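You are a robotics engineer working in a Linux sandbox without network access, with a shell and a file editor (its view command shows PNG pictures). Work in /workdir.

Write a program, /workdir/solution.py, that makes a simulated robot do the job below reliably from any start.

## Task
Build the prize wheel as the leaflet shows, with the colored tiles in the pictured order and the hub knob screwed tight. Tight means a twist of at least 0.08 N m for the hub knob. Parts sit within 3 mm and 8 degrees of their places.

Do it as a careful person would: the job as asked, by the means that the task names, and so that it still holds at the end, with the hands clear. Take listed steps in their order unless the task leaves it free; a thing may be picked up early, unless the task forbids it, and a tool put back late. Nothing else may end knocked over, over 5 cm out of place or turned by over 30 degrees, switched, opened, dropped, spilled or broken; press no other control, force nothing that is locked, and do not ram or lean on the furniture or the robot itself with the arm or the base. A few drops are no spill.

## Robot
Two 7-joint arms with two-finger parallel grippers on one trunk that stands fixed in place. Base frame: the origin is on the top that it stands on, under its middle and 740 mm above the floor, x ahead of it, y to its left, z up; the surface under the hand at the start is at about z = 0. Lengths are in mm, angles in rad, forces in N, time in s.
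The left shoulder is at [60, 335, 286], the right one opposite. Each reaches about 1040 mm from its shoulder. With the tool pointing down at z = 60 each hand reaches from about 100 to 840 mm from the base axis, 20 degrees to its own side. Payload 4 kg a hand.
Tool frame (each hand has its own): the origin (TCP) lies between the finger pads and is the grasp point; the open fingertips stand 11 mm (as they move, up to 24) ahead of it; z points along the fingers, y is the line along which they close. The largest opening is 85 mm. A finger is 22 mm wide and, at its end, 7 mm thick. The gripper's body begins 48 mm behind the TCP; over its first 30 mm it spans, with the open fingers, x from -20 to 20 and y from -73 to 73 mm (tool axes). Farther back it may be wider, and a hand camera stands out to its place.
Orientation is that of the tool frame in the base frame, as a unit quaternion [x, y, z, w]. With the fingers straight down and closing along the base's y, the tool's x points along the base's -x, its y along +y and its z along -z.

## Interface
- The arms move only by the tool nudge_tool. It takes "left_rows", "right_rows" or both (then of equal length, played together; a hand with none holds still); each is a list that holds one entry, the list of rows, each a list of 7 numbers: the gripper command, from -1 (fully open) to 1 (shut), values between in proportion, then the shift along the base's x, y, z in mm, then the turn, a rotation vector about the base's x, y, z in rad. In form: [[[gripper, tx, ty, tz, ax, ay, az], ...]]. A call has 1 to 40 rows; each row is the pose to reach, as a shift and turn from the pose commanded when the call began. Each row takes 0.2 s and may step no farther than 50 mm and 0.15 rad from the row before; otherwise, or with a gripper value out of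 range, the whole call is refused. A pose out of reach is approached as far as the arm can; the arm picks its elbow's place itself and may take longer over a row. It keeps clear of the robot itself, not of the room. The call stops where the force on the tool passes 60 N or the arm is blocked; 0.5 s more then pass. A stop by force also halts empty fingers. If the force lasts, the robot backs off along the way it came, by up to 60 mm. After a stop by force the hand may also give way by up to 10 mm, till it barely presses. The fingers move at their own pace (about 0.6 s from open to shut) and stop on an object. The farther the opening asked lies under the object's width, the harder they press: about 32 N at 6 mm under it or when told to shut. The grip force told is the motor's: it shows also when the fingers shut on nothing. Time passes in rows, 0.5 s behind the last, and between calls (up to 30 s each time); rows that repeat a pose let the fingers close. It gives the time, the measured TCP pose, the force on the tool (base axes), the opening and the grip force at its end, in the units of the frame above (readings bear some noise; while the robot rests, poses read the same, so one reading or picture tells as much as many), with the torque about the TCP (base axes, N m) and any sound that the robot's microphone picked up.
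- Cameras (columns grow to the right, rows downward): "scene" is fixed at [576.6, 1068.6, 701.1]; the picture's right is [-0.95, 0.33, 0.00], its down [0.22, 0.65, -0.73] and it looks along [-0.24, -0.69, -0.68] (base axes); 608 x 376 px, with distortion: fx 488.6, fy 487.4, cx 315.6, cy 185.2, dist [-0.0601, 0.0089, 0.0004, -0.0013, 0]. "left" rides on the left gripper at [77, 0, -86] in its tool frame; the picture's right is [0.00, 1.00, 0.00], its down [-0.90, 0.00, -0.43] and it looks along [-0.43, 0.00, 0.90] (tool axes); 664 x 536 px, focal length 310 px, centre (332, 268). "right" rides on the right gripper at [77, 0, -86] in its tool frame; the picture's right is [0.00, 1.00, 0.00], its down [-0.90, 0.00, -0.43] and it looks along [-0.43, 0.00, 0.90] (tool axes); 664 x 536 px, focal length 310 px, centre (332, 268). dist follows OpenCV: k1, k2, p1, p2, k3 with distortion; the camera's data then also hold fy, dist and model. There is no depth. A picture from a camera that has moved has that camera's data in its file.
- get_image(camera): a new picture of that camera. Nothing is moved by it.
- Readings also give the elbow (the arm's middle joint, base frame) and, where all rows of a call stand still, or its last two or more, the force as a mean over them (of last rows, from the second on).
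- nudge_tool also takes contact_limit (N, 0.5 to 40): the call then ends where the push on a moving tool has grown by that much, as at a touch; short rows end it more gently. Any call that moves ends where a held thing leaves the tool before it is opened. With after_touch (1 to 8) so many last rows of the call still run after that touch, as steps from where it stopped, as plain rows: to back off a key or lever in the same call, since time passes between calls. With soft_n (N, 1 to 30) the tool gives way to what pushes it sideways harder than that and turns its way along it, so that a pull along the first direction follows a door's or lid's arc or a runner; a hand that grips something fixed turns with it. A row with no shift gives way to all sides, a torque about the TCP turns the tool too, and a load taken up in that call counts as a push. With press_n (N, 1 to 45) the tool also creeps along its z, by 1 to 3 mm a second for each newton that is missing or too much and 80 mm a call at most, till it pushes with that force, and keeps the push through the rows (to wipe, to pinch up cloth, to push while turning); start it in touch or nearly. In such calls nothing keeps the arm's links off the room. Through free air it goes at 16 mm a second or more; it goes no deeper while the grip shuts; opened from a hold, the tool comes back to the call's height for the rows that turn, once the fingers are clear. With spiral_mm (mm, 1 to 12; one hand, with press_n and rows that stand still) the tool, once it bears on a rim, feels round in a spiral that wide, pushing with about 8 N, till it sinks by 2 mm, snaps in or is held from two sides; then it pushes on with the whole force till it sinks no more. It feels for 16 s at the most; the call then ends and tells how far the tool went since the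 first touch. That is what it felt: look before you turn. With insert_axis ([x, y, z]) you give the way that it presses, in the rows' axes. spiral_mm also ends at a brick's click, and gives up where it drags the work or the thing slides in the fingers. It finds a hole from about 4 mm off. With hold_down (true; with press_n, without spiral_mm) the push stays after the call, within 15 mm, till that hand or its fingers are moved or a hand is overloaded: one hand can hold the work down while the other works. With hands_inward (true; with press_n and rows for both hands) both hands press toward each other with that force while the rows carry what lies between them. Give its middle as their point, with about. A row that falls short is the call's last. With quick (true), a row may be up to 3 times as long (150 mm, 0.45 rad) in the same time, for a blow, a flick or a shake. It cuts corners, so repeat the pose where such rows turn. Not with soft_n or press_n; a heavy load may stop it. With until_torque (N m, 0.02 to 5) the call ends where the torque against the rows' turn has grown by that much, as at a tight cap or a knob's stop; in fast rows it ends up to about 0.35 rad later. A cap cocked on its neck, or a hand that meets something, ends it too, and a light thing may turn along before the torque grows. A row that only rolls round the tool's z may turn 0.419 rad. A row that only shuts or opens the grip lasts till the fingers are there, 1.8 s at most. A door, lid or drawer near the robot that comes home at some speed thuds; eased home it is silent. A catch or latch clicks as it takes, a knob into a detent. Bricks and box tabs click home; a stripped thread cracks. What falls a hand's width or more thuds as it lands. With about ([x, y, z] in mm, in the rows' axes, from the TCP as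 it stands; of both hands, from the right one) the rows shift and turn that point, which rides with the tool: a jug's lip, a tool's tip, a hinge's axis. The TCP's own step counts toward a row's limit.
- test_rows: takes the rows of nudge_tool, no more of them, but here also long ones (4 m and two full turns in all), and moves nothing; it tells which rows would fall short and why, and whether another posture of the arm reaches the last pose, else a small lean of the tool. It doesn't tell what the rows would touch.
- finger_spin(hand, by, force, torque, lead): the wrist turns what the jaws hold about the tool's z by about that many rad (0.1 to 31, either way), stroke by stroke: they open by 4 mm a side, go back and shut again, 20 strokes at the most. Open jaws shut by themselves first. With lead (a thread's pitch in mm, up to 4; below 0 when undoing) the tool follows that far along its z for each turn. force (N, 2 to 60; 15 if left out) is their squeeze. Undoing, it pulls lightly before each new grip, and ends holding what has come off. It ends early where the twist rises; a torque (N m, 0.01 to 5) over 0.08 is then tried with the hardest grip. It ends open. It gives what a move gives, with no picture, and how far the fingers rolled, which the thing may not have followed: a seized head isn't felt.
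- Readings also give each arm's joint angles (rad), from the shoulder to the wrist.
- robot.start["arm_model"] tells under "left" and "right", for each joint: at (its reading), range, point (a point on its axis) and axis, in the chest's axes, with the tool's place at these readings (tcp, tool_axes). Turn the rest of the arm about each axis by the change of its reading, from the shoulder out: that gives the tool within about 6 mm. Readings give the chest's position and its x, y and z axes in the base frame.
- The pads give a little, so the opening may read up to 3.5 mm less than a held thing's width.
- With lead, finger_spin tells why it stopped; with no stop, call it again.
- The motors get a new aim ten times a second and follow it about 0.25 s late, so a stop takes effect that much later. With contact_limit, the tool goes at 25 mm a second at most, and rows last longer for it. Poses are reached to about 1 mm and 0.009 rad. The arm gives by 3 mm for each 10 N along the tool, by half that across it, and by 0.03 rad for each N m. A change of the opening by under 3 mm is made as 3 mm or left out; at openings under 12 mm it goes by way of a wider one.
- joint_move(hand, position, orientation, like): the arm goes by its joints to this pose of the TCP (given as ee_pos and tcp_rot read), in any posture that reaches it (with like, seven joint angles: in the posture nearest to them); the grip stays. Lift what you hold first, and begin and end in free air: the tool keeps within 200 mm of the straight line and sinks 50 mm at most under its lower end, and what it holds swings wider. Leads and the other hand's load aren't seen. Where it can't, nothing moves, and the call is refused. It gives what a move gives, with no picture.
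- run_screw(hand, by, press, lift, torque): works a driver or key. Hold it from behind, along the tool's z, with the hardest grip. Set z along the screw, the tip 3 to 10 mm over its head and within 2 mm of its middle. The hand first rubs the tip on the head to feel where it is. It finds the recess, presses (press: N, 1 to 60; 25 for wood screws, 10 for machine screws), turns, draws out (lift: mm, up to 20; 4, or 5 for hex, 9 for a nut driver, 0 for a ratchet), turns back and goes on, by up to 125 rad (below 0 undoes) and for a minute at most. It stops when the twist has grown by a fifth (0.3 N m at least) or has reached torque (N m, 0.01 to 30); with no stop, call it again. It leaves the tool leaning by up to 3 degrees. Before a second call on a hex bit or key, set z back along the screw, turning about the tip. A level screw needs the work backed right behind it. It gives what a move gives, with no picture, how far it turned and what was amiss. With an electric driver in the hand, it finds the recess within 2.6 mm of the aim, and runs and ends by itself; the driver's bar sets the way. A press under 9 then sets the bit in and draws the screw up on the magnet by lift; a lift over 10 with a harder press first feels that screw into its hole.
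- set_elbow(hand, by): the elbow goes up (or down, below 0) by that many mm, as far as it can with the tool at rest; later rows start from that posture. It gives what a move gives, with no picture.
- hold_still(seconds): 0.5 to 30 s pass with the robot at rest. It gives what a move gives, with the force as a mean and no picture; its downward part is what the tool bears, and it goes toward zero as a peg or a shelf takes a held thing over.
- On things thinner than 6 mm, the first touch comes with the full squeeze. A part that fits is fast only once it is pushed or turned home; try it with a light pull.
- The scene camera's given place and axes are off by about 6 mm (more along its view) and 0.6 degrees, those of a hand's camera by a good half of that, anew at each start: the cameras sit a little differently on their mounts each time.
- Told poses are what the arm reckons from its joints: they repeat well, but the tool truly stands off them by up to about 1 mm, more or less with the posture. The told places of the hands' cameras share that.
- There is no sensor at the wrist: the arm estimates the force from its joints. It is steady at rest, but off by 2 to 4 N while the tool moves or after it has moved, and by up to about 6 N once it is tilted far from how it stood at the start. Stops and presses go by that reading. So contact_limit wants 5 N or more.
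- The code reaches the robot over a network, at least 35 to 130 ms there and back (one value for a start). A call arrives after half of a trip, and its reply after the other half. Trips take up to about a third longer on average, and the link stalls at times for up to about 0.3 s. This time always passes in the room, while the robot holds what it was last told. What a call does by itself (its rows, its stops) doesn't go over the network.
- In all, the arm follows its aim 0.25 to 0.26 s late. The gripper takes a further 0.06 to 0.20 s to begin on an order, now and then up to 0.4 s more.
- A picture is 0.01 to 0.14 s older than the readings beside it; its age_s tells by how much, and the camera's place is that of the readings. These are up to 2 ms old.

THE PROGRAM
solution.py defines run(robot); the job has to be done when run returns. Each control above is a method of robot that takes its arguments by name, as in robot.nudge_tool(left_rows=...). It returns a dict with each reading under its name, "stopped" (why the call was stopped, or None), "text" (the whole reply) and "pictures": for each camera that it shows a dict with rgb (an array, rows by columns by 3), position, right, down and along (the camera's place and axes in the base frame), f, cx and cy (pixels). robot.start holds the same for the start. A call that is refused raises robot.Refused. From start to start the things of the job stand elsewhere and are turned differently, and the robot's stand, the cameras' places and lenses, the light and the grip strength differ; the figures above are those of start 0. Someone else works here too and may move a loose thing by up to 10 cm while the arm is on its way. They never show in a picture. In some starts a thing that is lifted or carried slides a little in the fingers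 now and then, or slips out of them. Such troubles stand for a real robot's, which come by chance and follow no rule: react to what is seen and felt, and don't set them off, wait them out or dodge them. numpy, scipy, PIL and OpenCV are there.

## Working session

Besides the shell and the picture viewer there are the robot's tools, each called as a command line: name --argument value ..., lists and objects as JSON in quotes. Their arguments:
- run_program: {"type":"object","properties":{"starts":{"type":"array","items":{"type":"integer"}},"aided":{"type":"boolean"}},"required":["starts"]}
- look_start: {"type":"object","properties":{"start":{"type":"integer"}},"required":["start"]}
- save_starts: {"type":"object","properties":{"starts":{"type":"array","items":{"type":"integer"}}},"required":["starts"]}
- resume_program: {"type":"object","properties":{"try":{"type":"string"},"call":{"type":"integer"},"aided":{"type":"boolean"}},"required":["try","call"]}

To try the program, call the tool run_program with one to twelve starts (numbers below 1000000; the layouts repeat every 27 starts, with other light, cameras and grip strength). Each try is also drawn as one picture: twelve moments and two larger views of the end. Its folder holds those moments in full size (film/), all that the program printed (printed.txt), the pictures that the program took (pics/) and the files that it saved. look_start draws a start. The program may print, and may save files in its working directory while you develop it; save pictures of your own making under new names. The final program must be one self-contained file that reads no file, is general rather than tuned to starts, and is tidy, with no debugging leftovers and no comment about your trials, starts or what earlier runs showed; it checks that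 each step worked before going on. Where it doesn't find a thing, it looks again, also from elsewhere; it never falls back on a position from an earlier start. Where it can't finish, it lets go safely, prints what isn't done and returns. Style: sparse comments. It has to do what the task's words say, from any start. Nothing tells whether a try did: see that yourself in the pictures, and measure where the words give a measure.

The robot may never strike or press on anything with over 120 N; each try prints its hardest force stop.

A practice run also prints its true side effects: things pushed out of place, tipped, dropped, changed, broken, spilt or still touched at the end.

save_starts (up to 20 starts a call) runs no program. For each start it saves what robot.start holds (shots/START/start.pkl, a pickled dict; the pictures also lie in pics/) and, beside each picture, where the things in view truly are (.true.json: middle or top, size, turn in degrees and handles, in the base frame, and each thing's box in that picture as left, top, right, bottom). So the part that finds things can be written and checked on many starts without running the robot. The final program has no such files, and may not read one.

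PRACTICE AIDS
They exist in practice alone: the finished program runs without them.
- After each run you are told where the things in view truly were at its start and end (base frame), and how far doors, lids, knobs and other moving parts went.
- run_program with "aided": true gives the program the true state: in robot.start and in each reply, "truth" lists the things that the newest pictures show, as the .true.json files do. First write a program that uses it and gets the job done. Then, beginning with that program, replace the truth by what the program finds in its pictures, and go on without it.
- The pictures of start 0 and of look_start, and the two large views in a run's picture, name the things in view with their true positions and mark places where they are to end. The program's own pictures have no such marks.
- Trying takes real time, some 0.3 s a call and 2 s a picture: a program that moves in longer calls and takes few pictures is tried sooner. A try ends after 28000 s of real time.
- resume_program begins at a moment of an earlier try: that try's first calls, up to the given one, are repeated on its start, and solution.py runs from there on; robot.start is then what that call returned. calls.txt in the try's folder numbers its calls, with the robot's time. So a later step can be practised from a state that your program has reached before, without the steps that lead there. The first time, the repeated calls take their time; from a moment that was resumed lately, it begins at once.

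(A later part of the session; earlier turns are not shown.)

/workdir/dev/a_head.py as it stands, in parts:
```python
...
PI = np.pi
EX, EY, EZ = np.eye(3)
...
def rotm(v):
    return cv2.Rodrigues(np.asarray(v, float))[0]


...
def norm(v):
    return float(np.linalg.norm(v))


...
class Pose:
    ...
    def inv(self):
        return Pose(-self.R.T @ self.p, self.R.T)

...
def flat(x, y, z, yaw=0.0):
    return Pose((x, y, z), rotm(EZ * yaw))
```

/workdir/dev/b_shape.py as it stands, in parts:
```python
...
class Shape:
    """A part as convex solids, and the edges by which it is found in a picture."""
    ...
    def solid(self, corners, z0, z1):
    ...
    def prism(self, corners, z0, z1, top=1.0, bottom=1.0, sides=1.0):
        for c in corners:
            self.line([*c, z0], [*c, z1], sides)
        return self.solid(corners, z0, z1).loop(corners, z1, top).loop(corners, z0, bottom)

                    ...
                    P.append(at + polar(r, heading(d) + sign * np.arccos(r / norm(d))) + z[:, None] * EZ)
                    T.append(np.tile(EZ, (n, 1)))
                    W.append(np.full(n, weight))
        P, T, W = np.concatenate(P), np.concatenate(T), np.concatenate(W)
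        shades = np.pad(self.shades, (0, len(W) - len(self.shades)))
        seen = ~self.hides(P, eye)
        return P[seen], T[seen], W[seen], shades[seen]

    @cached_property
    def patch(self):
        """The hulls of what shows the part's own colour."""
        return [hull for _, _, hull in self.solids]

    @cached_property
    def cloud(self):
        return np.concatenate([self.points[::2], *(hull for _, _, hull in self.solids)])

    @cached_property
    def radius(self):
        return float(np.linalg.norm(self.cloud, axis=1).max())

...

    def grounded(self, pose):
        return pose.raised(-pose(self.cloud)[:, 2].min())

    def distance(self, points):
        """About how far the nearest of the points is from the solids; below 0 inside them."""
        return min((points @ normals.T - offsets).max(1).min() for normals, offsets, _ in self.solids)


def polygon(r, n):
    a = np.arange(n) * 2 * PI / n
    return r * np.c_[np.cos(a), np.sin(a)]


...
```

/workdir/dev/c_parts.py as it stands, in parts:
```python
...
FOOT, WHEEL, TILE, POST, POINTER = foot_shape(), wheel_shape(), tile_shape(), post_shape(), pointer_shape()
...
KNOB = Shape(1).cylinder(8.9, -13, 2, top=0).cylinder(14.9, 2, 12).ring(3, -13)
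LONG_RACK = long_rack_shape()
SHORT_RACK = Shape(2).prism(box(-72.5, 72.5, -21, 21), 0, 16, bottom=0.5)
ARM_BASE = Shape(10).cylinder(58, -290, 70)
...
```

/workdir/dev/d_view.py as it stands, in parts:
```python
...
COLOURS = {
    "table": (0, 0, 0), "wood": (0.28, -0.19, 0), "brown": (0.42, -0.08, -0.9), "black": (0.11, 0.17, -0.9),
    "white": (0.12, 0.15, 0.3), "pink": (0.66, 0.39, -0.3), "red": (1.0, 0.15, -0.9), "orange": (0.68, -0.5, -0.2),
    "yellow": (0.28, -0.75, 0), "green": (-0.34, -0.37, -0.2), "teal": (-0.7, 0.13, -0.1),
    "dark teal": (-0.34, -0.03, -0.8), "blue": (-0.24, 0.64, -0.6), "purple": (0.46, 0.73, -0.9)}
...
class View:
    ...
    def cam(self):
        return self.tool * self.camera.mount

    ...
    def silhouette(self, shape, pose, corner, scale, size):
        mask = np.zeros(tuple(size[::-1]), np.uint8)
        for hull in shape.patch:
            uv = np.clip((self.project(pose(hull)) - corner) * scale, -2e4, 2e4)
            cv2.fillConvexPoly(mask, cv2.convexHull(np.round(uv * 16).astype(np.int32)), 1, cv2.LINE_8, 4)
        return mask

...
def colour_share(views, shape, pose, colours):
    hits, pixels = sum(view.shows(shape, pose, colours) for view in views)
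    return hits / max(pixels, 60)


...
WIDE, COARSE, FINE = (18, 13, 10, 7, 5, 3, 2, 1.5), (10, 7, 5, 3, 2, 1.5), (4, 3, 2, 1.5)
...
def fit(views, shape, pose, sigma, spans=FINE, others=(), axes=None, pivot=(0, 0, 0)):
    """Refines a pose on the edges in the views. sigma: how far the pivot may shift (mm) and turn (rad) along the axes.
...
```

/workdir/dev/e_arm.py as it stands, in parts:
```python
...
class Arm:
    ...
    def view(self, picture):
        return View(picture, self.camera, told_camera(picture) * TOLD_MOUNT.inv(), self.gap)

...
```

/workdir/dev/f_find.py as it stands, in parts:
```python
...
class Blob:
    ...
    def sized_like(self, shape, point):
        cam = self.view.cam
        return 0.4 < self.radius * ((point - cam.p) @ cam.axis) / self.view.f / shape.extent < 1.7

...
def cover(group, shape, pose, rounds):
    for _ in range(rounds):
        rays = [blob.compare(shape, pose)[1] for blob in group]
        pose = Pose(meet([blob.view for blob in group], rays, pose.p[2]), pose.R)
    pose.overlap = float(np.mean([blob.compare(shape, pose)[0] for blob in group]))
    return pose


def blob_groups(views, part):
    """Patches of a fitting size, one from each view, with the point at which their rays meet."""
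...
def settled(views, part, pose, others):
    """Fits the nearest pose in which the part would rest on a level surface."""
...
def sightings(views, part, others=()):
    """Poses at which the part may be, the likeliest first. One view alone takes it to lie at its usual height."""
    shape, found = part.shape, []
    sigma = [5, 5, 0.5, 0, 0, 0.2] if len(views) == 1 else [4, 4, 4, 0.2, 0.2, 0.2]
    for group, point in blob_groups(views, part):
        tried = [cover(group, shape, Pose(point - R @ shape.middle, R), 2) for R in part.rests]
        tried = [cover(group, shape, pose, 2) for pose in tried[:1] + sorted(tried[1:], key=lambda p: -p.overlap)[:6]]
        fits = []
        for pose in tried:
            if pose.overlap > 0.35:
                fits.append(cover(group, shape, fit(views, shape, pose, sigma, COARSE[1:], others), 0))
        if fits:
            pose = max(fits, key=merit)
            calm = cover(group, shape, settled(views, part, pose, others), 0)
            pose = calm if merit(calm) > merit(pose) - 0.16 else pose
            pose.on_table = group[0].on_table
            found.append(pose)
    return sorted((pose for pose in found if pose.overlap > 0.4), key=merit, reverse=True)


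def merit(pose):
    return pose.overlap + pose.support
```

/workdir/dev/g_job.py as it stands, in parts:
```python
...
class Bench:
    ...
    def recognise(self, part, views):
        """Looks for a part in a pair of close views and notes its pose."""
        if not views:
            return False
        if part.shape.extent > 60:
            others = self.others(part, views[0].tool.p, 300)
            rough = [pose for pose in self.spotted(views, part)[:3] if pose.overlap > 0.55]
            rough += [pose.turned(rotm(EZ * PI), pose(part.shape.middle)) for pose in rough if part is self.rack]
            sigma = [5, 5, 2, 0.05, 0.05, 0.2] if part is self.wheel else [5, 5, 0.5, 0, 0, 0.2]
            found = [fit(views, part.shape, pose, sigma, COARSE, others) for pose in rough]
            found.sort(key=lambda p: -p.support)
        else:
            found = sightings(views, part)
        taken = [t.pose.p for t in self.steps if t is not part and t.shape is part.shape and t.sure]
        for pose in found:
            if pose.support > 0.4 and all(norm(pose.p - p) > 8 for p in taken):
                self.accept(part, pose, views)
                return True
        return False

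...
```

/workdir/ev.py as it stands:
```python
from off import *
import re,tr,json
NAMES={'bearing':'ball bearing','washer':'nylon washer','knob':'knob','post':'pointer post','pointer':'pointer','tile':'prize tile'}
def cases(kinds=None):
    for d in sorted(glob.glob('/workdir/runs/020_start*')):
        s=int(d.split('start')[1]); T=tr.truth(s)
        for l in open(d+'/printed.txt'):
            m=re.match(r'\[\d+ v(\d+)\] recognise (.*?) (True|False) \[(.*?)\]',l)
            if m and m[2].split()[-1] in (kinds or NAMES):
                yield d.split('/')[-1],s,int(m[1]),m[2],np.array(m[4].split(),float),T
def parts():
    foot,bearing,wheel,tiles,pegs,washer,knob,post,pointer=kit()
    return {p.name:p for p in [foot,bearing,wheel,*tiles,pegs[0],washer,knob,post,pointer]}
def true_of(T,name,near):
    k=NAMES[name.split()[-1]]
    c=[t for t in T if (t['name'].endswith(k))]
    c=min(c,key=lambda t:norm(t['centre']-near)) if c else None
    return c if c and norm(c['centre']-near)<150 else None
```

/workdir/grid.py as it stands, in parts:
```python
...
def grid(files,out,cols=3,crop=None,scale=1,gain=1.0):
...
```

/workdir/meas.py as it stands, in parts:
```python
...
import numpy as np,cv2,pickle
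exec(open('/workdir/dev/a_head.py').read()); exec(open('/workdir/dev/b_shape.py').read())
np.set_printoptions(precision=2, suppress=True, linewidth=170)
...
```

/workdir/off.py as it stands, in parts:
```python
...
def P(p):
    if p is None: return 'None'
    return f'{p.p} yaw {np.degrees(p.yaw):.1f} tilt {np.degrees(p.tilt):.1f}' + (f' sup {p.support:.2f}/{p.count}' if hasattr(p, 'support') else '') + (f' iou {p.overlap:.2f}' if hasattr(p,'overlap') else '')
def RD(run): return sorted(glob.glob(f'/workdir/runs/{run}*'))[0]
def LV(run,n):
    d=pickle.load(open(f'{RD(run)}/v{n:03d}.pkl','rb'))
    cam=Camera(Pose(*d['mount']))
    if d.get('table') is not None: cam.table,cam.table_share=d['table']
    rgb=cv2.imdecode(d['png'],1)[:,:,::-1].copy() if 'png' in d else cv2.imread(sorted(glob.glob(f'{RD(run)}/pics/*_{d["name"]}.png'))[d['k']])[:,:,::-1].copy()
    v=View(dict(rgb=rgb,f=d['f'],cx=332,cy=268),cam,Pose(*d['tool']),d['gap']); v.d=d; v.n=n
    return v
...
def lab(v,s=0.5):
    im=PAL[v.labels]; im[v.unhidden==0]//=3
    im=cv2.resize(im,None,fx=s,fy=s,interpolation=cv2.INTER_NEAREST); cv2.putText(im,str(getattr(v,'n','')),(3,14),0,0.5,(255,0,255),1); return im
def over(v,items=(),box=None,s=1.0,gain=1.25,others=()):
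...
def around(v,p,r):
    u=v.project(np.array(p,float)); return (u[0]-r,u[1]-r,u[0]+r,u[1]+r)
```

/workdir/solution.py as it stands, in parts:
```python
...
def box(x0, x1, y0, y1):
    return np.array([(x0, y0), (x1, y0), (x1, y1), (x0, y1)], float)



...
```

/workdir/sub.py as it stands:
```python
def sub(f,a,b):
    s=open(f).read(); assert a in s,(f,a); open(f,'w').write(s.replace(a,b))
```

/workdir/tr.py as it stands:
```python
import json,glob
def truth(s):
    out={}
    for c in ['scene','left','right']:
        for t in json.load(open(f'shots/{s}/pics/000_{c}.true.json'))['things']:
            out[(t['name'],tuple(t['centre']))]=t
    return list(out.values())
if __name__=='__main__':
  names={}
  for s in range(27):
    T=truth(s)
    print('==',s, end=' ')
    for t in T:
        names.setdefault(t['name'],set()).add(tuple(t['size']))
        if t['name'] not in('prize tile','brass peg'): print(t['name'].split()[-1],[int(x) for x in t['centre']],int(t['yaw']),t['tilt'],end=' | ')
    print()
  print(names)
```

```bash
cd /workdir; cat > t2.py <<'E'
from ev import *
ims=[]
for run,ns in [('020_start1/',(8,9)),('020_start10',(8,9)),('020_start25',(11,12)),('020_start4',(7,8))]:
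    for n in ns[:1]:
        v=LV(run.rstrip('/') if run!='020_start1/' else '020_start1',n)
        ims+=[over(v,s=0.5),lab(v)]
grid(ims,'v/a.png',4)
E
python3 t2.py; grep -h "stand\|post" runs/020_start{1,10,25,11,3}/printed.txt | grep recognise | cut -c1-150
```

```text
[48 v9] recognise stand True [ 480.82 -128.06    2.71] yaw 135.1 tilt 10.0
[48 v9] recognise post False [ 485.09 -130.26   16.11] yaw 135.1 tilt 0.0
[52 v11] recognise post False [ 485.09 -130.26   16.11] yaw 135.1 tilt 0.0
[52 v9] recognise stand True [ 481.85 -129.71    3.52] yaw 135.2 tilt 10.1
[52 v9] recognise post False [ 486.84 -137.6    16.07] yaw 135.3 tilt 0.0
[56 v11] recognise post False [ 486.84 -137.6    16.07] yaw 135.3 tilt 0.0
[60 v12] recognise stand True [199.13 410.48   5.65] yaw 45.0 tilt 4.0
[60 v12] recognise post False [197.94 412.08  16.  ] yaw 46.2 tilt 0.0
[64 v14] recognise post False [197.94 412.08  16.  ] yaw 46.2 tilt 0.0
[66 v16] recognise stand True [200.89 410.05   0.2 ] yaw 44.8 tilt 4.1
[66 v16] recognise post True [231.29 439.69  43.34] yaw 45.9 tilt 0.0
[66 v12] recognise stand True [196.95 408.55   2.98] yaw 44.9 tilt 10.8
[66 v12] recognise post True [231.85 441.15  42.2 ] yaw 44.1 tilt 0.0
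```

View /workdir/v/a.png

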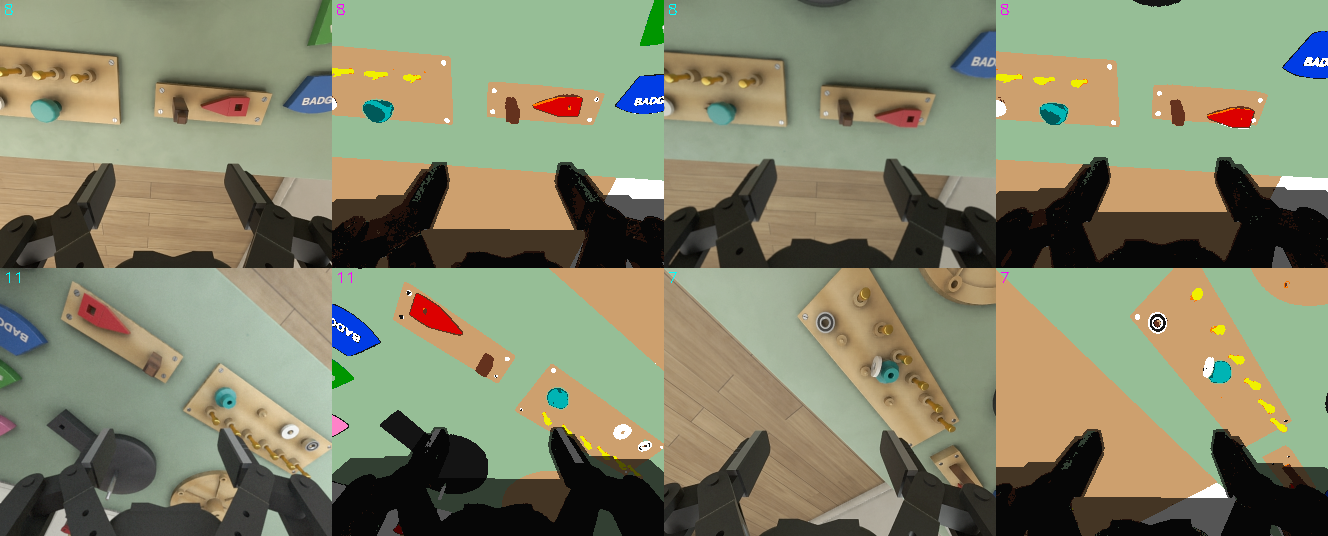

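```bash
cd /workdir; python3 - <<'E'
from sub import sub
g='dev/g_job.py'; f='dev/f_find.py'; b='dev/b_shape.py'
sub(f,'''        return 0.4 < self.radius * ((point - cam.p) @ cam.axis) / self.view.f / shape.extent < 1.7''',
'''        return 0.4 * shape.girth < self.radius * ((point - cam.p) @ cam.axis) / self.view.f < 1.7 * shape.extent''')
sub(b,'''    def grounded(self, pose):''','''    @cached_property
    def girth(self):
        return float(np.linalg.norm((self.cloud - self.middle)[:, :2], axis=1).max())

    def grounded(self, pose):''')
sub(g,'''            found = sightings(views, part)
''','''            found = sightings(views, part, [(t.shape, t.pose) for t in (self.rack, self.stand) if t.sure])
''')
E
cat > t1.py <<'E'
from ev import *
import sys
PT=parts()
for run,s,n,name,near,T in cases(sys.argv[1:]):
    vs=[LV(run,n-1),LV(run,n)]
    oth=[]
    for nm,p,R in vs[1].d['things']:
        if nm=='stand' and name=='post':
            st=fit(vs,SHORT_RACK,Pose([*p[:2],0],rotm(EZ*Pose(p,R).yaw)),[5,5,.5,0,0,.2],COARSE); oth=[(SHORT_RACK,st)]
    part=PT[name]; f=sightings(vs,part,oth)
    t=true_of(T,name,near)
    print(s,n,name,'|',' ; '.join(P(x) for x in f[:2]),'|',oth and (P(st),f and st.inv()(f[0].p)))
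E
python3 t1.py post | cut -c1-260
cat > t2.py <<'E'
from ev import *
ims=[]
for run,ns,p in [('020_start4',(7,8),(391,600,15)),('020_start11',(13,14),(371,616,20))]:
    for n in ns:
        v=LV(run,n)
        ims+=[over(v,[],around(v,p,60),3.5)]
grid(ims,'v/a.png',4)
E
python3 t2.py; python3 tr.py | grep "== 4 \|== 11 " | cut -c1-700; grep recognise runs/020_start4/printed.txt | sed -n 1,8p
```

```text
1 9 post | [ 509.95 -159.67   43.19] yaw 46.0 tilt 0.0 sup 0.82/398 iou 0.81 | ('[ 480.66 -128.77   -0.46] yaw 135.0 tilt 0.0 sup 0.53/492', array([-42.56,   1.12,  43.64]))
1 11 post | [ 510.16 -159.81   42.8 ] yaw 46.8 tilt 0.0 sup 0.84/395 iou 0.81 | ('[ 477.29 -125.34   -0.15] yaw 135.0 tilt 0.0 sup 0.66/474', array([-47.62,   1.13,  42.95]))
10 9 post | [ 511.29 -160.71   42.37] yaw 46.2 tilt 0.2 sup 0.76/399 iou 0.81 | ('[ 484.34 -135.81    0.11] yaw 135.0 tilt 0.0 sup 0.39/530', array([-36.67,  -1.46,  42.27]))
10 11 post | [ 511.03 -160.84   43.05] yaw 46.9 tilt 0.0 sup 0.77/395 iou 0.80 | ('[ 481.76 -129.98   -0.14] yaw 135.0 tilt 0.0 sup 0.54/474', array([-42.52,   1.12,  43.2 ]))
11 16 post | [231.21 439.93  43.15] yaw 45.2 tilt 0.0 sup 0.89/396 iou 0.80 | ('[196.31 414.61  -0.12] yaw 45.0 tilt 0.0 sup 0.35/565', array([42.58, -6.77, 43.27]))
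18 10 post | [230.94 440.12  44.54] yaw 43.9 tilt 0.0 sup 0.93/459 iou 0.85 | ('[209.48 401.53  -0.09] yaw 44.9 tilt 0.0 sup 0.15/374', array([42.44, 12.16, 44.63]))
21 9 post | [231.43 441.19  43.39] yaw 45.4 tilt 0.0 sup 0.90/417 iou 0.74 ; [ 54.42 197.01   2.81] yaw 170.5 tilt 81.7 sup 0.30/526 iou 0.48 | ('[197.78 407.37  -0.6 ] yaw 44.1 tilt 0.0 sup 0.41/565', array([47.71,  0.87, 44.  ]))
25 12 post | [230.82 440.6   42.99] yaw 46.2 tilt 0.0 sup 0.85/360 iou 0.84 | ('[198.19 408.68   3.21] yaw 45.0 tilt 0.0 sup 0.36/393', array([45.64, -0.52, 39.78]))
25 14 post | [230.64 440.46  43.32] yaw 46.4 tilt 0.0 sup 0.87/360 iou 0.83 | ('[197.93 408.57   3.05] yaw 45.0 tilt 0.0 sup 0.36/394', array([45.68, -0.56, 40.27]))
3 12 post | [231.9  441.17  39.51] yaw 43.6 tilt 0.0 sup 0.70/404 iou 0.85 | ('[199.08 392.91  -0.12] yaw 41.9 tilt 0.0 sup 0.14/411', array([56.66, 13.99, 39.63]))
4 10 post | [231.52 440.22  43.4 ] yaw 43.5 tilt 0.0 sup 0.92/415 iou 0.86 | ('[202.18 409.54  -0.16] yaw 45.1 tilt 0.0 sup 0.63/382', array([42.44,  0.88, 43.57]))
8 10 post | [231.46 441.07  42.91] yaw 45.4 tilt 0.0 sup 0.79/415 iou 0.84 | ('[200.47 411.36  -0.67] yaw 45.1 tilt 0.0 sup 0.59/462', array([42.91, -0.95, 43.58]))
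== 4 foot [371, 322, 36] -118 0 | bearing [444, 683, 12] -132 0 | wheel [576, 515, 16] -143 0 | washer [400, 616, 20] 175 90 | 
== 11 foot [370, 350, 36] -135 0 | bearing [437, 675, 15] -111 21 | wheel [588, 472, 16] -133 0 | washer [393, 628, 17] -139 0 | post [231, 440, 44] -135 0 | 
[19 v3] recognise wheel True [578.44 510.99   3.7 ] yaw 38.1 tilt 0.0
[37 v6] recognise rack True [399.54 576.34  -0.77] yaw 45.0 tilt 0.0
[42 v8] recognise washer True [399.65 616.31  20.63] yaw -5.3 tilt 89.9
[42 v8] recognise bearing True [444.44 683.61  12.25] yaw 45.0 tilt 0.0
[42 v8] recognise knob True [392.57 600.1    8.16] yaw 45.0 tilt 0.0
[49 v10] recognise stand True [199.9  410.09   3.02] yaw 45.0 tilt 7.8
[49 v10] recognise post True [231.5  440.23  43.45] yaw 43.4 tilt 0.0
[49 v10] recognise pointer True [158.2  382.26  22.29] yaw -135.5 tilt 0.0
```

View /workdir/v/a.png

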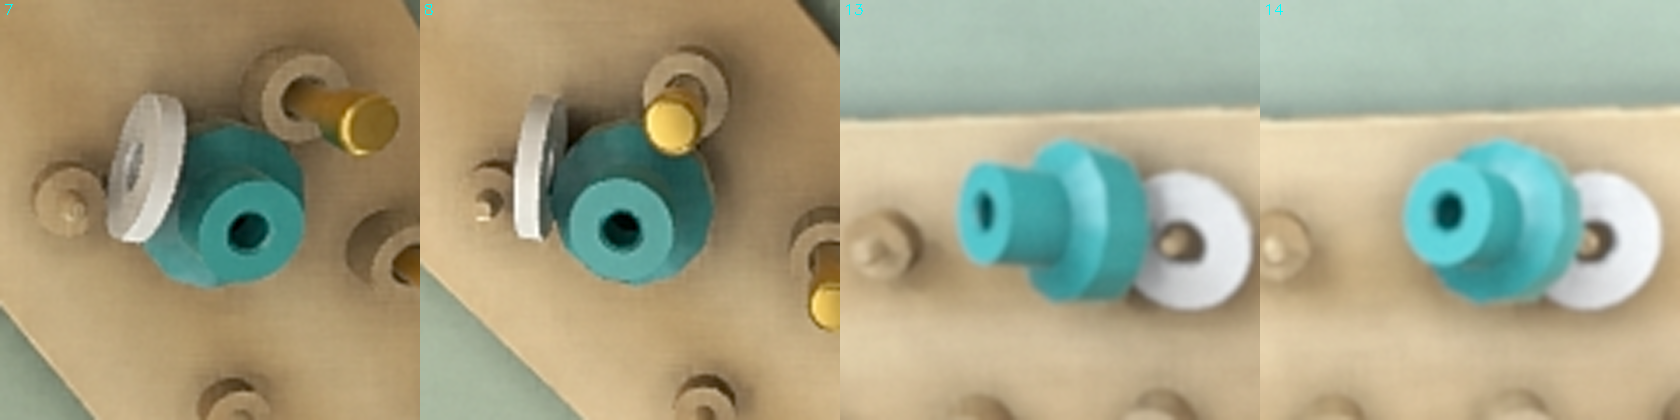

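```bash
cd /workdir; cat > t2.py <<'E'
from ev import *
ims=[]
for run,ns,p in [('020_start4',(9,10),flat(200.8,410.2,0,PI/4)),('020_start1',(8,10),flat(480.7,-128.8,0,3*PI/4))]:
    vs=[LV(run,n) for n in ns]
    for h in (8,10,12,14,16,18):
      for w in (19,21,23):
        S=Shape(2).prism(box(-72.5,72.5,-w,w),0,h,bottom=0.5)
        g=fit(vs,S,p,[5,5,.01,0,0,.2],COARSE); print(h,w,f'{g.support:.2f}',end=' | ')
    print()
    g=fit(vs,SHORT_RACK,p,[5,5,.01,0,0,.2],COARSE)
    for v in vs:
        b=around(v,g.p,130)
        ims+=[over(v,[(SHORT_RACK,g)],b,2.2)]
grid(ims,'v/a.png',2)
E
python3 t2.py
```

```text
8 19 0.23 | 8 21 0.30 | 8 23 0.44 | 10 19 0.25 | 10 21 0.29 | 10 23 0.38 | 12 19 0.26 | 12 21 0.32 | 12 23 0.46 | 14 19 0.25 | 14 21 0.37 | 14 23 0.37 | 16 19 0.53 | 16 21 0.62 | 16 23 0.55 | 18 19 0.38 | 18 21 0.48 | 18 23 0.41 | 
8 19 0.40 | 8 21 0.53 | 8 23 0.60 | 10 19 0.24 | 10 21 0.50 | 10 23 0.73 | 12 19 0.54 | 12 21 0.52 | 12 23 0.53 | 14 19 0.26 | 14 21 0.66 | 14 23 0.49 | 16 19 0.25 | 16 21 0.61 | 16 23 0.41 | 18 19 0.25 | 18 21 0.50 | 18 23 0.52 | 
```

View /workdir/v/a.png

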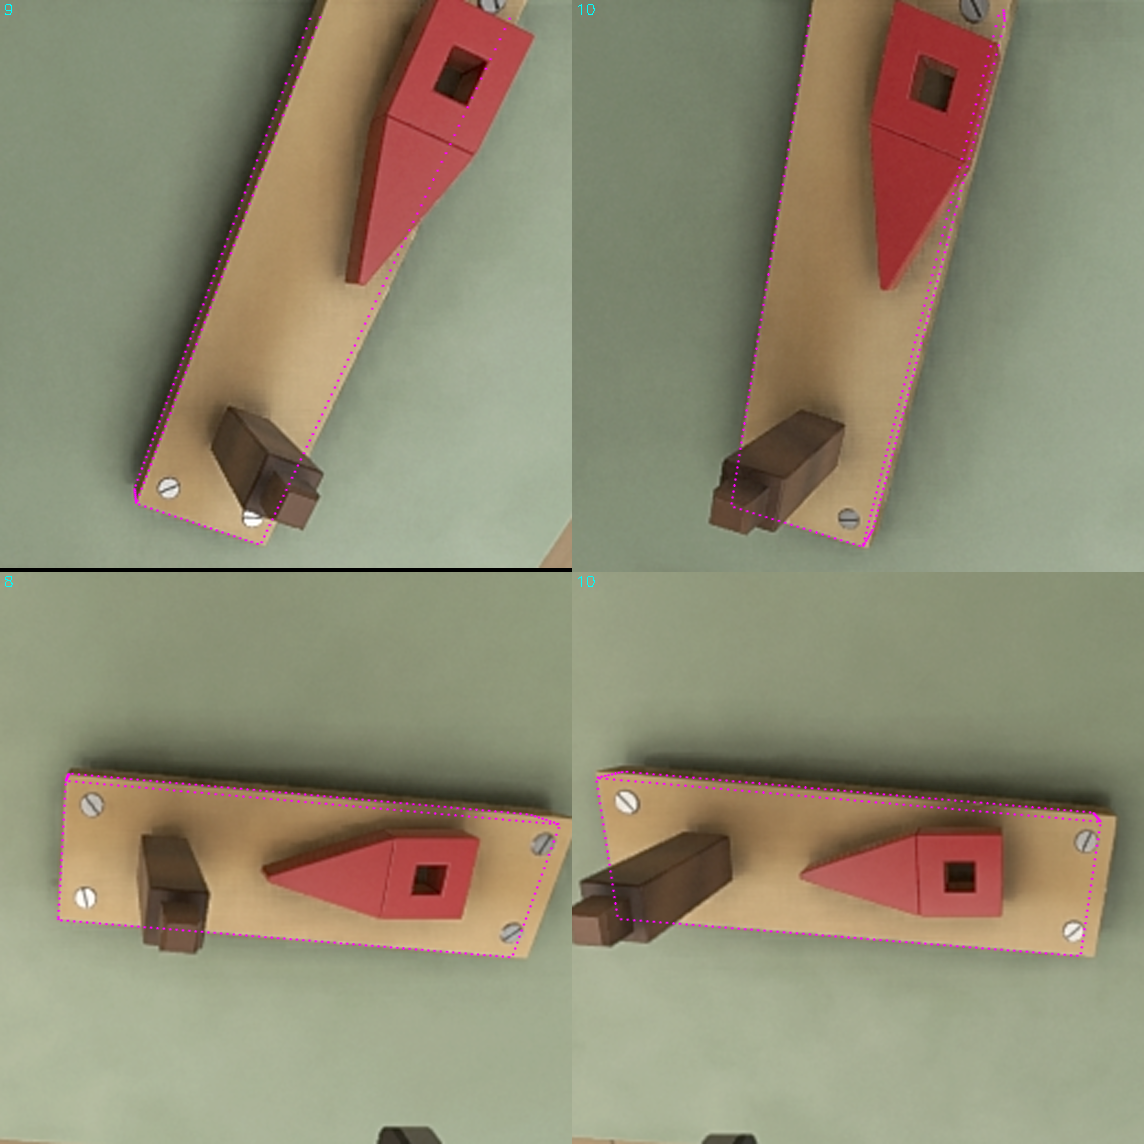

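```bash
cd /workdir; python3 - <<'E'
from sub import sub
g='dev/g_job.py'; f='dev/f_find.py'; b='dev/b_shape.py'
sub('dev/c_parts.py','box(-72.5, 72.5, -21, 21), 0, 16, bottom=0.5','box(-75, 75, -22, 22), 0, 16, bottom=0.5')
sub(f,'''        tried = [cover(group, shape, pose, 2) for pose in tried[:1] + sorted(tried[1:], key=lambda p: -p.overlap)[:6]]
        fits = []
        for pose in tried:
            if pose.overlap > 0.35:
                fits.append(cover(group, shape, fit(views, shape, pose, sigma, COARSE[1:], others), 0))
        if fits:
            pose = max(fits, key=merit)
            calm = cover(group, shape, settled(views, part, pose, others), 0)
            pose = calm if merit(calm) > merit(pose) - 0.16 else pose
''','''        fits = []
        for pose in tried[:1] + tried[-1:] + sorted(tried[1:-1], key=lambda p: -p.overlap)[:6]:
            pose = cover(group, shape, pose, 2)
            if pose.overlap > 0.35:
                pose = fit(views, shape, pose, sigma, COARSE[1:], fixtures)
                if all(other.distance(at.inv()([pose(shape.middle)])) > 0.3 * shape.depth - 2 for other, at in fixtures):
                    fits.append(cover(group, shape, pose, 0))
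        if fits:
            pose = max(fits, key=merit)
            calm = cover(group, shape, settled(views, part, pose, fixtures), 0)
            pose = calm if merit(calm) > merit(pose) - 0.16 else pose
''')
E
cat > t2.py <<'E'
from ev import *
PT=parts()
for run,ns,p in [('020_start4',(9,10),flat(200.8,410.2,0,PI/4)),('020_start1',(8,10),flat(480.7,-128.8,0,3*PI/4))]:
    vs=[LV(run,n) for n in ns]
    print(P(fit(vs,SHORT_RACK,p,[5,5,.01,0,0,.2],COARSE)))
vs=[LV('020_start4',n) for n in (7,8)]
part=PT['knob']; shape=KNOB
for group,point in blob_groups(vs,part):
    tried = [cover(group, shape, Pose(point - R @ shape.middle, R), 2) for R in part.rests]
    for pose in tried[:1] + tried[-1:] + sorted(tried[1:-1], key=lambda p: -p.overlap)[:6]:
        pose = cover(group, shape, pose, 2)
        g=cover(group,shape,fit(vs, shape, pose, [4, 4, 4, 0.2, 0.2, 0.2], COARSE[1:]),0)
        print(P(pose),'->',P(g))
E
python3 t2.py
```

```text
[199.68 408.38  -0.  ] yaw 44.9 tilt 0.0 sup 0.75/383
[ 478.03 -127.81   -0.  ] yaw 135.0 tilt 0.0 sup 0.88/492
[394.   599.83  15.69] yaw 0.0 tilt 0.0 iou 0.75 -> [391.55 600.01   8.31] yaw 0.0 tilt 9.8 sup 0.68/273 iou 0.80
[393.97 599.92  28.97] yaw 180.0 tilt 180.0 iou 0.74 -> [393.09 599.98  21.81] yaw -180.0 tilt 179.2 sup 0.76/440 iou 0.80
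[392.66 597.55  16.35] yaw 60.0 tilt 22.5 iou 0.76 -> [390.73 599.83   9.18] yaw 58.2 tilt 15.3 sup 0.63/267 iou 0.81
[396.2  599.76  28.34] yaw -0.0 tilt 157.5 iou 0.76 -> [395.16 599.82  22.71] yaw 0.0 tilt 160.0 sup 0.49/463 iou 0.80
[391.06 599.67  16.03] yaw 0.0 tilt 22.5 iou 0.76 -> [390.42 600.06   9.38] yaw -0.1 tilt 18.2 sup 0.64/266 iou 0.81
[395.01 601.66  27.97] yaw 60.0 tilt 157.5 iou 0.76 -> [394.37 601.94  22.31] yaw 59.9 tilt 159.6 sup 0.37/458 iou 0.79
[394.46 598.14  25.67] yaw -60.0 tilt 157.5 iou 0.75 -> [394.92 598.18  23.42] yaw -60.0 tilt 157.4 sup 0.42/457 iou 0.77
[392.64 601.06  22.7 ] yaw -45.0 tilt 90.0 iou 0.74 -> [391.84 601.57  23.58] yaw -44.4 tilt 88.6 sup 0.22/387 iou 0.74
```

```bash
cd /workdir; python3 - <<'E'
from sub import sub
g='dev/g_job.py'; f='dev/f_find.py'; b='dev/b_shape.py'
sub(f,'''                pose = fit(views, shape, pose, sigma, COARSE[1:], fixtures)
                if all(other.distance(at.inv()([pose(shape.middle)])) > 0.3 * shape.depth - 2 for other, at in fixtures):
                    fits.append(cover(group, shape, pose, 0))
''','''                fits.append(cover(group, shape, fit(views, shape, pose, sigma, COARSE[1:], others), 0))
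''')
sub(f,'settled(views, part, pose, fixtures)','settled(views, part, pose, others)')
E
cat > t1.py <<'E'
from ev import *
import sys,time
PT=parts()
for run,s,n,name,near,T in cases(sys.argv[1:]):
    vs=[LV(run,n-1),LV(run,n)]
    oth=[(LONG_RACK,Pose(p,R)) for nm,p,R in vs[1].d['things'] if nm=='rack']
    t0=time.time()
    part=PT[name]; f=sightings(vs,part,oth)
    t=true_of(T,name,near)
    print(s,n,name,f'{time.time()-t0:.1f}s|',' ; '.join(P(x) for x in f[:2]),'| T',t and (t['centre'],t.get('tilt')))
E
python3 t1.py knob bearing washer | cut -c1-230; python3 t1.py tile | grep "^8 " | cut -c1-200; cat runs/020_start8/printed.txt | grep -i "tile\|trouble" | cut -c1-120
```

```text
1 7 washer 0.9s| [ 697.04 -318.89   16.73] yaw 59.8 tilt 0.0 sup 0.85/287 iou 0.95 ; [ 736.77 -372.93   11.08] yaw -98.0 tilt 43.5 sup 0.56/275 iou 0.47 | T ([698.0, -320.0, 17.0], 0)
1 7 bearing 0.8s| [ 738.01 -372.14   10.85] yaw 120.5 tilt 0.0 sup 0.80/524 iou 0.94 ; [ 695.42 -320.92   22.01] yaw -120.8 tilt 0.0 sup 0.11/530 iou 0.76 | T ([739.0, -373.0, 12.0], 0)
1 7 knob 0.3s| [ 645.53 -263.08   19.93] yaw -0.0 tilt 0.0 sup 0.80/293 iou 0.88 | T None
10 7 washer 0.7s| [ 697.75 -320.57   17.47] yaw 119.4 tilt 0.0 sup 0.97/296 iou 0.96 ; [ 742.2  -374.58    7.28] yaw 60.0 tilt 25.8 sup 0.53/196 iou 0.65 | T ([698.0, -320.0, 17.0], 0)
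10 7 bearing 0.8s| [ 739.3  -374.63   12.64] yaw 120.6 tilt 0.0 sup 0.59/526 iou 0.89 ; [ 695.91 -322.74   22.39] yaw -121.4 tilt 0.0 sup 0.11/531 iou 0.72 | T ([740.0, -374.0, 12.0], 0)
10 7 knob 0.3s| [ 637.43 -258.56   19.43] yaw -0.0 tilt 0.0 sup 0.76/285 iou 0.88 | T None
11 14 washer 0.2s| [392.47 627.77  16.74] yaw -165.2 tilt 0.0 sup 0.72/288 iou 0.60 | T ([393.0, 628.0, 17.0], 0)
11 14 bearing 0.8s| [437.29 673.73  14.3 ] yaw -2.0 tilt 21.2 sup 0.72/505 iou 0.90 ; [394.98 628.4   14.72] yaw -0.0 tilt 0.0 sup 0.14/506 iou 0.61 | T ([437.0, 675.0, 15.0], 21)
11 14 knob 0.3s| [371.51 616.65  25.64] yaw -179.3 tilt 139.2 sup 0.91/454 iou 0.90 | T None
18 8 washer 0.5s| [390.96 626.77  16.77] yaw 120.6 tilt 0.0 sup 0.87/295 iou 0.95 ; [432.86 676.26  16.77] yaw 65.4 tilt 50.1 sup 0.40/333 iou 0.63 | T ([391.0, 627.0, 17.0], 0)
18 8 bearing 0.5s| [434.19 674.26  15.38] yaw 174.1 tilt 23.6 sup 0.86/502 iou 0.96 ; [393.36 626.9   22.48] yaw 0.1 tilt 0.0 sup 0.12/532 iou 0.75 | T ([434.0, 675.0, 15.0], 24)
18 8 knob 0.3s| [335.55 560.31  20.52] yaw -119.9 tilt 65.4 sup 0.79/392 iou 0.88 | T None
21 7 washer 0.3s| [392.71 630.03  16.25] yaw -100.7 tilt 0.0 sup 0.87/284 iou 0.96 | T ([393.0, 629.0, 17.0], 0)
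21 7 bearing 0.6s| [426.88 664.02  17.46] yaw -119.8 tilt 0.0 sup 0.81/534 iou 0.95 ; [392.52 627.37  21.5 ] yaw -96.0 tilt 0.0 sup 0.11/532 iou 0.72 | T ([427.0, 662.0, 19.0], 0)
21 7 knob 0.3s| [360.   604.07  20.31] yaw 71.9 tilt 67.7 sup 0.75/406 iou 0.88 | T None
25 10 washer 0.7s| [390.34 626.92  17.33] yaw -0.0 tilt 0.0 sup 0.93/292 iou 0.97 ; [424.36 666.47  13.92] yaw 120.0 tilt 26.3 sup 0.54/301 iou 0.83 | T ([391.0, 627.0, 17.0], 0)
25 10 bearing 0.8s| [424.96 663.84  18.75] yaw 0.0 tilt 0.0 sup 0.77/531 iou 0.93 ; [392.51 624.98  22.7 ] yaw -57.5 tilt 0.0 sup 0.11/533 iou 0.73 | T ([426.0, 664.0, 19.0], 0)
25 10 knob 0.3s| [307.55 527.67  21.03] yaw 180.0 tilt 180.0 sup 0.76/459 iou 0.87 | T None
3 10 washer 0.6s| [391.29 627.13  16.44] yaw -121.6 tilt 0.0 sup 0.86/234 iou 0.94 ; [431.05 675.38  21.93] yaw 65.3 tilt 49.1 sup 0.35/316 iou 0.46 | T ([391.0, 627.0, 17.0], 0)
3 10 bearing 0.5s| [432.99 675.02  14.26] yaw 119.2 tilt 25.8 sup 0.62/434 iou 0.93 ; [394.05 626.29  21.82] yaw -1.3 tilt 0.0 sup 0.09/450 iou 0.72 | T ([433.0, 674.0, 16.0], 26)
3 10 knob 0.3s| [325.73 554.89  18.43] yaw 0.2 tilt 0.0 sup 0.83/260 iou 0.85 | T None
4 8 washer 0.6s| [399.64 616.28  20.66] yaw -93.0 tilt 89.8 sup 0.82/336 iou 0.73 ; [445.22 684.84   6.45] yaw -32.5 tilt 41.8 sup 0.48/181 iou 0.80 | T ([400.0, 616.0, 20.0], 90)
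4 8 bearing 0.5s| [444.55 683.34  12.25] yaw -119.9 tilt 0.0 sup 0.81/488 iou 0.95 ; [399.88 619.19  23.68] yaw 86.6 tilt 99.9 sup 0.45/544 iou 0.52 | T ([444.0, 683.0, 12.0], 0)
4 8 knob 0.3s| [393.12 599.99  21.82] yaw -180.0 tilt 180.0 sup 0.76/438 iou 0.80 | T None
8 8 washer 0.5s| [390.34 627.51  16.07] yaw 120.5 tilt 0.0 sup 0.93/289 iou 0.96 ; [436.15 683.01   7.42] yaw 163.7 tilt 42.0 sup 0.42/215 iou 0.43 | T ([391.0, 627.0, 17.0], 0)
8 8 bearing 0.5s| [435.44 681.48  10.2 ] yaw 120.1 tilt 0.0 sup 0.79/439 iou 0.94 ; [393.18 627.63  21.08] yaw 0.1 tilt 0.0 sup 0.11/532 iou 0.73 | T ([436.0, 681.0, 12.0], 0)
8 8 knob 0.3s| [251.73 604.06  11.29] yaw -48.0 tilt 68.1 sup 0.80/386 iou 0.88 | T None
8 12 pink tile 0.3s| [290.03 146.79   6.35] yaw 137.0 tilt 0.0 sup 0.93/337 iou 0.92 | T ([290.0, 147.0, 7.0], 0)
8 12 green tile 0.3s| [196.77 191.72   6.05] yaw 129.4 tilt 0.0 sup 0.79/364 iou 0.93 | T ([197.0, 191.0, 7.0], 0)
8 14 blue tile 0.3s| [157.38 260.32   6.03] yaw 143.3 tilt 0.0 sup 0.90/389 iou 0.87 | T ([158.0, 260.0, 7.0], 0)
8 16 yellow tile 0.3s| [122.11 122.19   6.23] yaw 128.5 tilt 0.0 sup 0.82/324 iou 0.93 | T ([122.0, 122.0, 7.0], 0)
8 16 purple tile 0.3s| [185.93  61.97   6.11] yaw 132.2 tilt 0.0 sup 0.61/368 iou 0.90 | T ([186.0, 62.0, 7.0], 0)
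8 16 orange tile 0.0s|  | T ([41.0, 164.0, 7.0], 0)
8 18 orange tile 0.3s|  | T ([41.0, 164.0, 7.0], 0)
[67 v12] recognise pink tile True [290.12 146.86   6.04] yaw 137.0 tilt 0.0
[67 v12] recognise green tile True [196.53 191.89   5.43] yaw 129.3 tilt 0.0
[73 v14] recognise blue tile True [157.14 260.75   5.16] yaw 143.3 tilt 0.0
[79 v16] recognise yellow tile True [122.13 122.08   5.87] yaw 128.4 tilt 2.7
[79 v16] recognise purple tile True [186.28  61.72   4.69] yaw 132.2 tilt 0.0
[79 v16] recognise orange tile False [ 41.48 164.35   6.37] yaw 142.5 tilt 0.0 sup 0.75/195 iou 0.75
[85 v18] recognise orange tile False [ 41.48 164.35   6.37] yaw 142.5 tilt 0.0 sup 0.75/195 iou 0.75
[89 v20] at pink tile True [290.12 146.86   6.04] yaw 137.0 tilt 0.0
[89 v20] at blue tile True [157.14 260.75   5.16] yaw 143.3 tilt 0.0
[89 v20] at yellow tile True [122.13 122.08   5.87] yaw 128.4 tilt 2.7
[89 v20] at purple tile True [186.28  61.72   4.69] yaw 132.2 tilt 0.0
[89 v20] at green tile True [196.53 191.89   5.43] yaw 129.3 tilt 0.0
[89 v20] at orange tile False [ 41.48 164.35   6.37] yaw 142.5 tilt 0.0 sup 0.75/195 iou 0.75
```

```bash
cd /workdir; cat > t2.py <<'E'
from ev import *
ims=[]
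for n in (15,16,17,18):
    v=LV('020_start8',n); print(P(v.tool))
    ims+=[over(v,[(TILE,flat(41,164,6.5,np.radians(142.5)))],s=0.5),lab(v)]
grid(ims,'v/a.png',4)
E
python3 t2.py
```

```text
[ 52.01 121.24 134.59] yaw 64.4 tilt 179.9
[142.56  77.77 134.72] yaw 64.4 tilt 179.8
[ 40.65 109.07 135.32] yaw -25.6 tilt 160.1
[ 83.4  199.51 135.16] yaw -25.4 tilt 160.1
```

View /workdir/v/a.png

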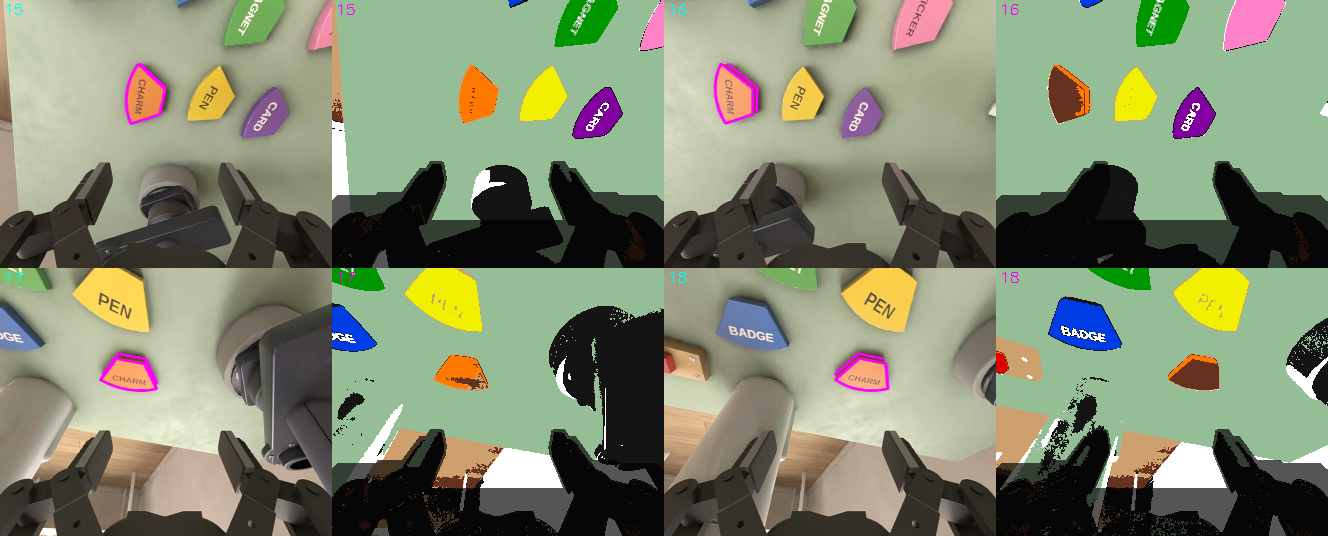

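```bash
cd /workdir; cat > t2.py <<'E'
from ev import *
import collections
R=collections.defaultdict(list)
for run,s,n,name,near,T in cases(['tile']):
    for k in (n-1,n):
        v=LV(run,k); v.labels
        po=[Pose(p,Rr) for nm,p,Rr in LV(run,max(int(x[-7:-4]) for x in glob.glob(RD(run)+'/v*.pkl'))).d['things'] if nm==name][0]
        m=v.silhouette(Shape().solid(polygon(16,8),6,6.5),po,np.zeros(2),1,v.size)&v.unhidden
        if m.sum()<100: continue
        log=np.log(v.rgb.astype(np.float32)+4)[m>0]
        t=np.median(np.c_[log[:,0]-log[:,1],log[:,2]-log[:,1],log[:,1]],0)-v.camera.table
        R[name].append((colour_share([v],TILE,po,(name.split()[0],)),t,s,k))
for name,l in R.items():
    l.sort(key=lambda x:x[0])
    print(name,len(l),COLOURS[name.split()[0]],*[f'{a:.2f} {t} s{s}v{k} |' for a,t,s,k in l[:5]])
E
python3 t2.py
```

```text
pink tile 18 (0.66, 0.39, -0.3) 0.94 [ 0.73  0.41 -0.34] s10v12 | 0.95 [ 0.59  0.38 -0.19] s8v12 | 0.95 [ 0.63  0.37 -0.19] s4v12 | 0.95 [ 0.71  0.41 -0.34] s1v13 | 0.95 [ 0.73  0.42 -0.3 ] s10v13 |
purple tile 18 (0.46, 0.73, -0.9) 0.77 [ 0.39  0.64 -0.53] s25v22 | 0.77 [ 0.52  0.82 -0.75] s1v12 | 0.78 [ 0.46  0.72 -0.8 ] s10v17 | 0.79 [ 0.42  0.69 -0.57] s25v21 | 0.79 [ 0.5   0.76 -0.88] s10v16 |
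blue tile 18 (-0.24, 0.64, -0.6) 0.75 [-0.1   0.54 -0.35] s3v16 | 0.77 [-0.14  0.52 -0.35] s11v19 | 0.78 [-0.18  0.6  -0.42] s3v15 | 0.78 [-0.18  0.57 -0.45] s8v14 | 0.79 [-0.14  0.55 -0.42] s18v14 |
green tile 18 (-0.34, -0.37, -0.2) 0.83 [-0.3  -0.31  0.05] s4v11 | 0.83 [-0.46 -0.56 -0.19] s10v15 | 0.84 [-0.33 -0.36  0.09] s3v14 | 0.84 [-0.47 -0.59 -0.18] s1v15 | 0.84 [-0.32 -0.34  0.01] s4v12 |
orange tile 18 (0.68, -0.5, -0.2) 0.16 [ 0.5  -0.19 -0.09] s8v18 | 0.19 [ 0.53 -0.22 -0.06] s8v16 | 0.34 [ 0.6  -0.21 -0.18] s25v23 | 0.49 [ 0.6  -0.25 -0.16] s18v13 | 0.65 [ 0.62 -0.32 -0.22] s18v14 |
yellow tile 18 (0.28, -0.75, 0) 0.91 [ 0.28 -0.74  0.19] s4v16 | 0.91 [ 0.28 -0.77  0.19] s18v15 | 0.92 [ 0.28 -0.79  0.2 ] s18v16 | 0.93 [ 0.28 -0.8   0.2 ] s4v15 | 0.93 [ 0.29 -0.72  0.17] s25v19 |
```

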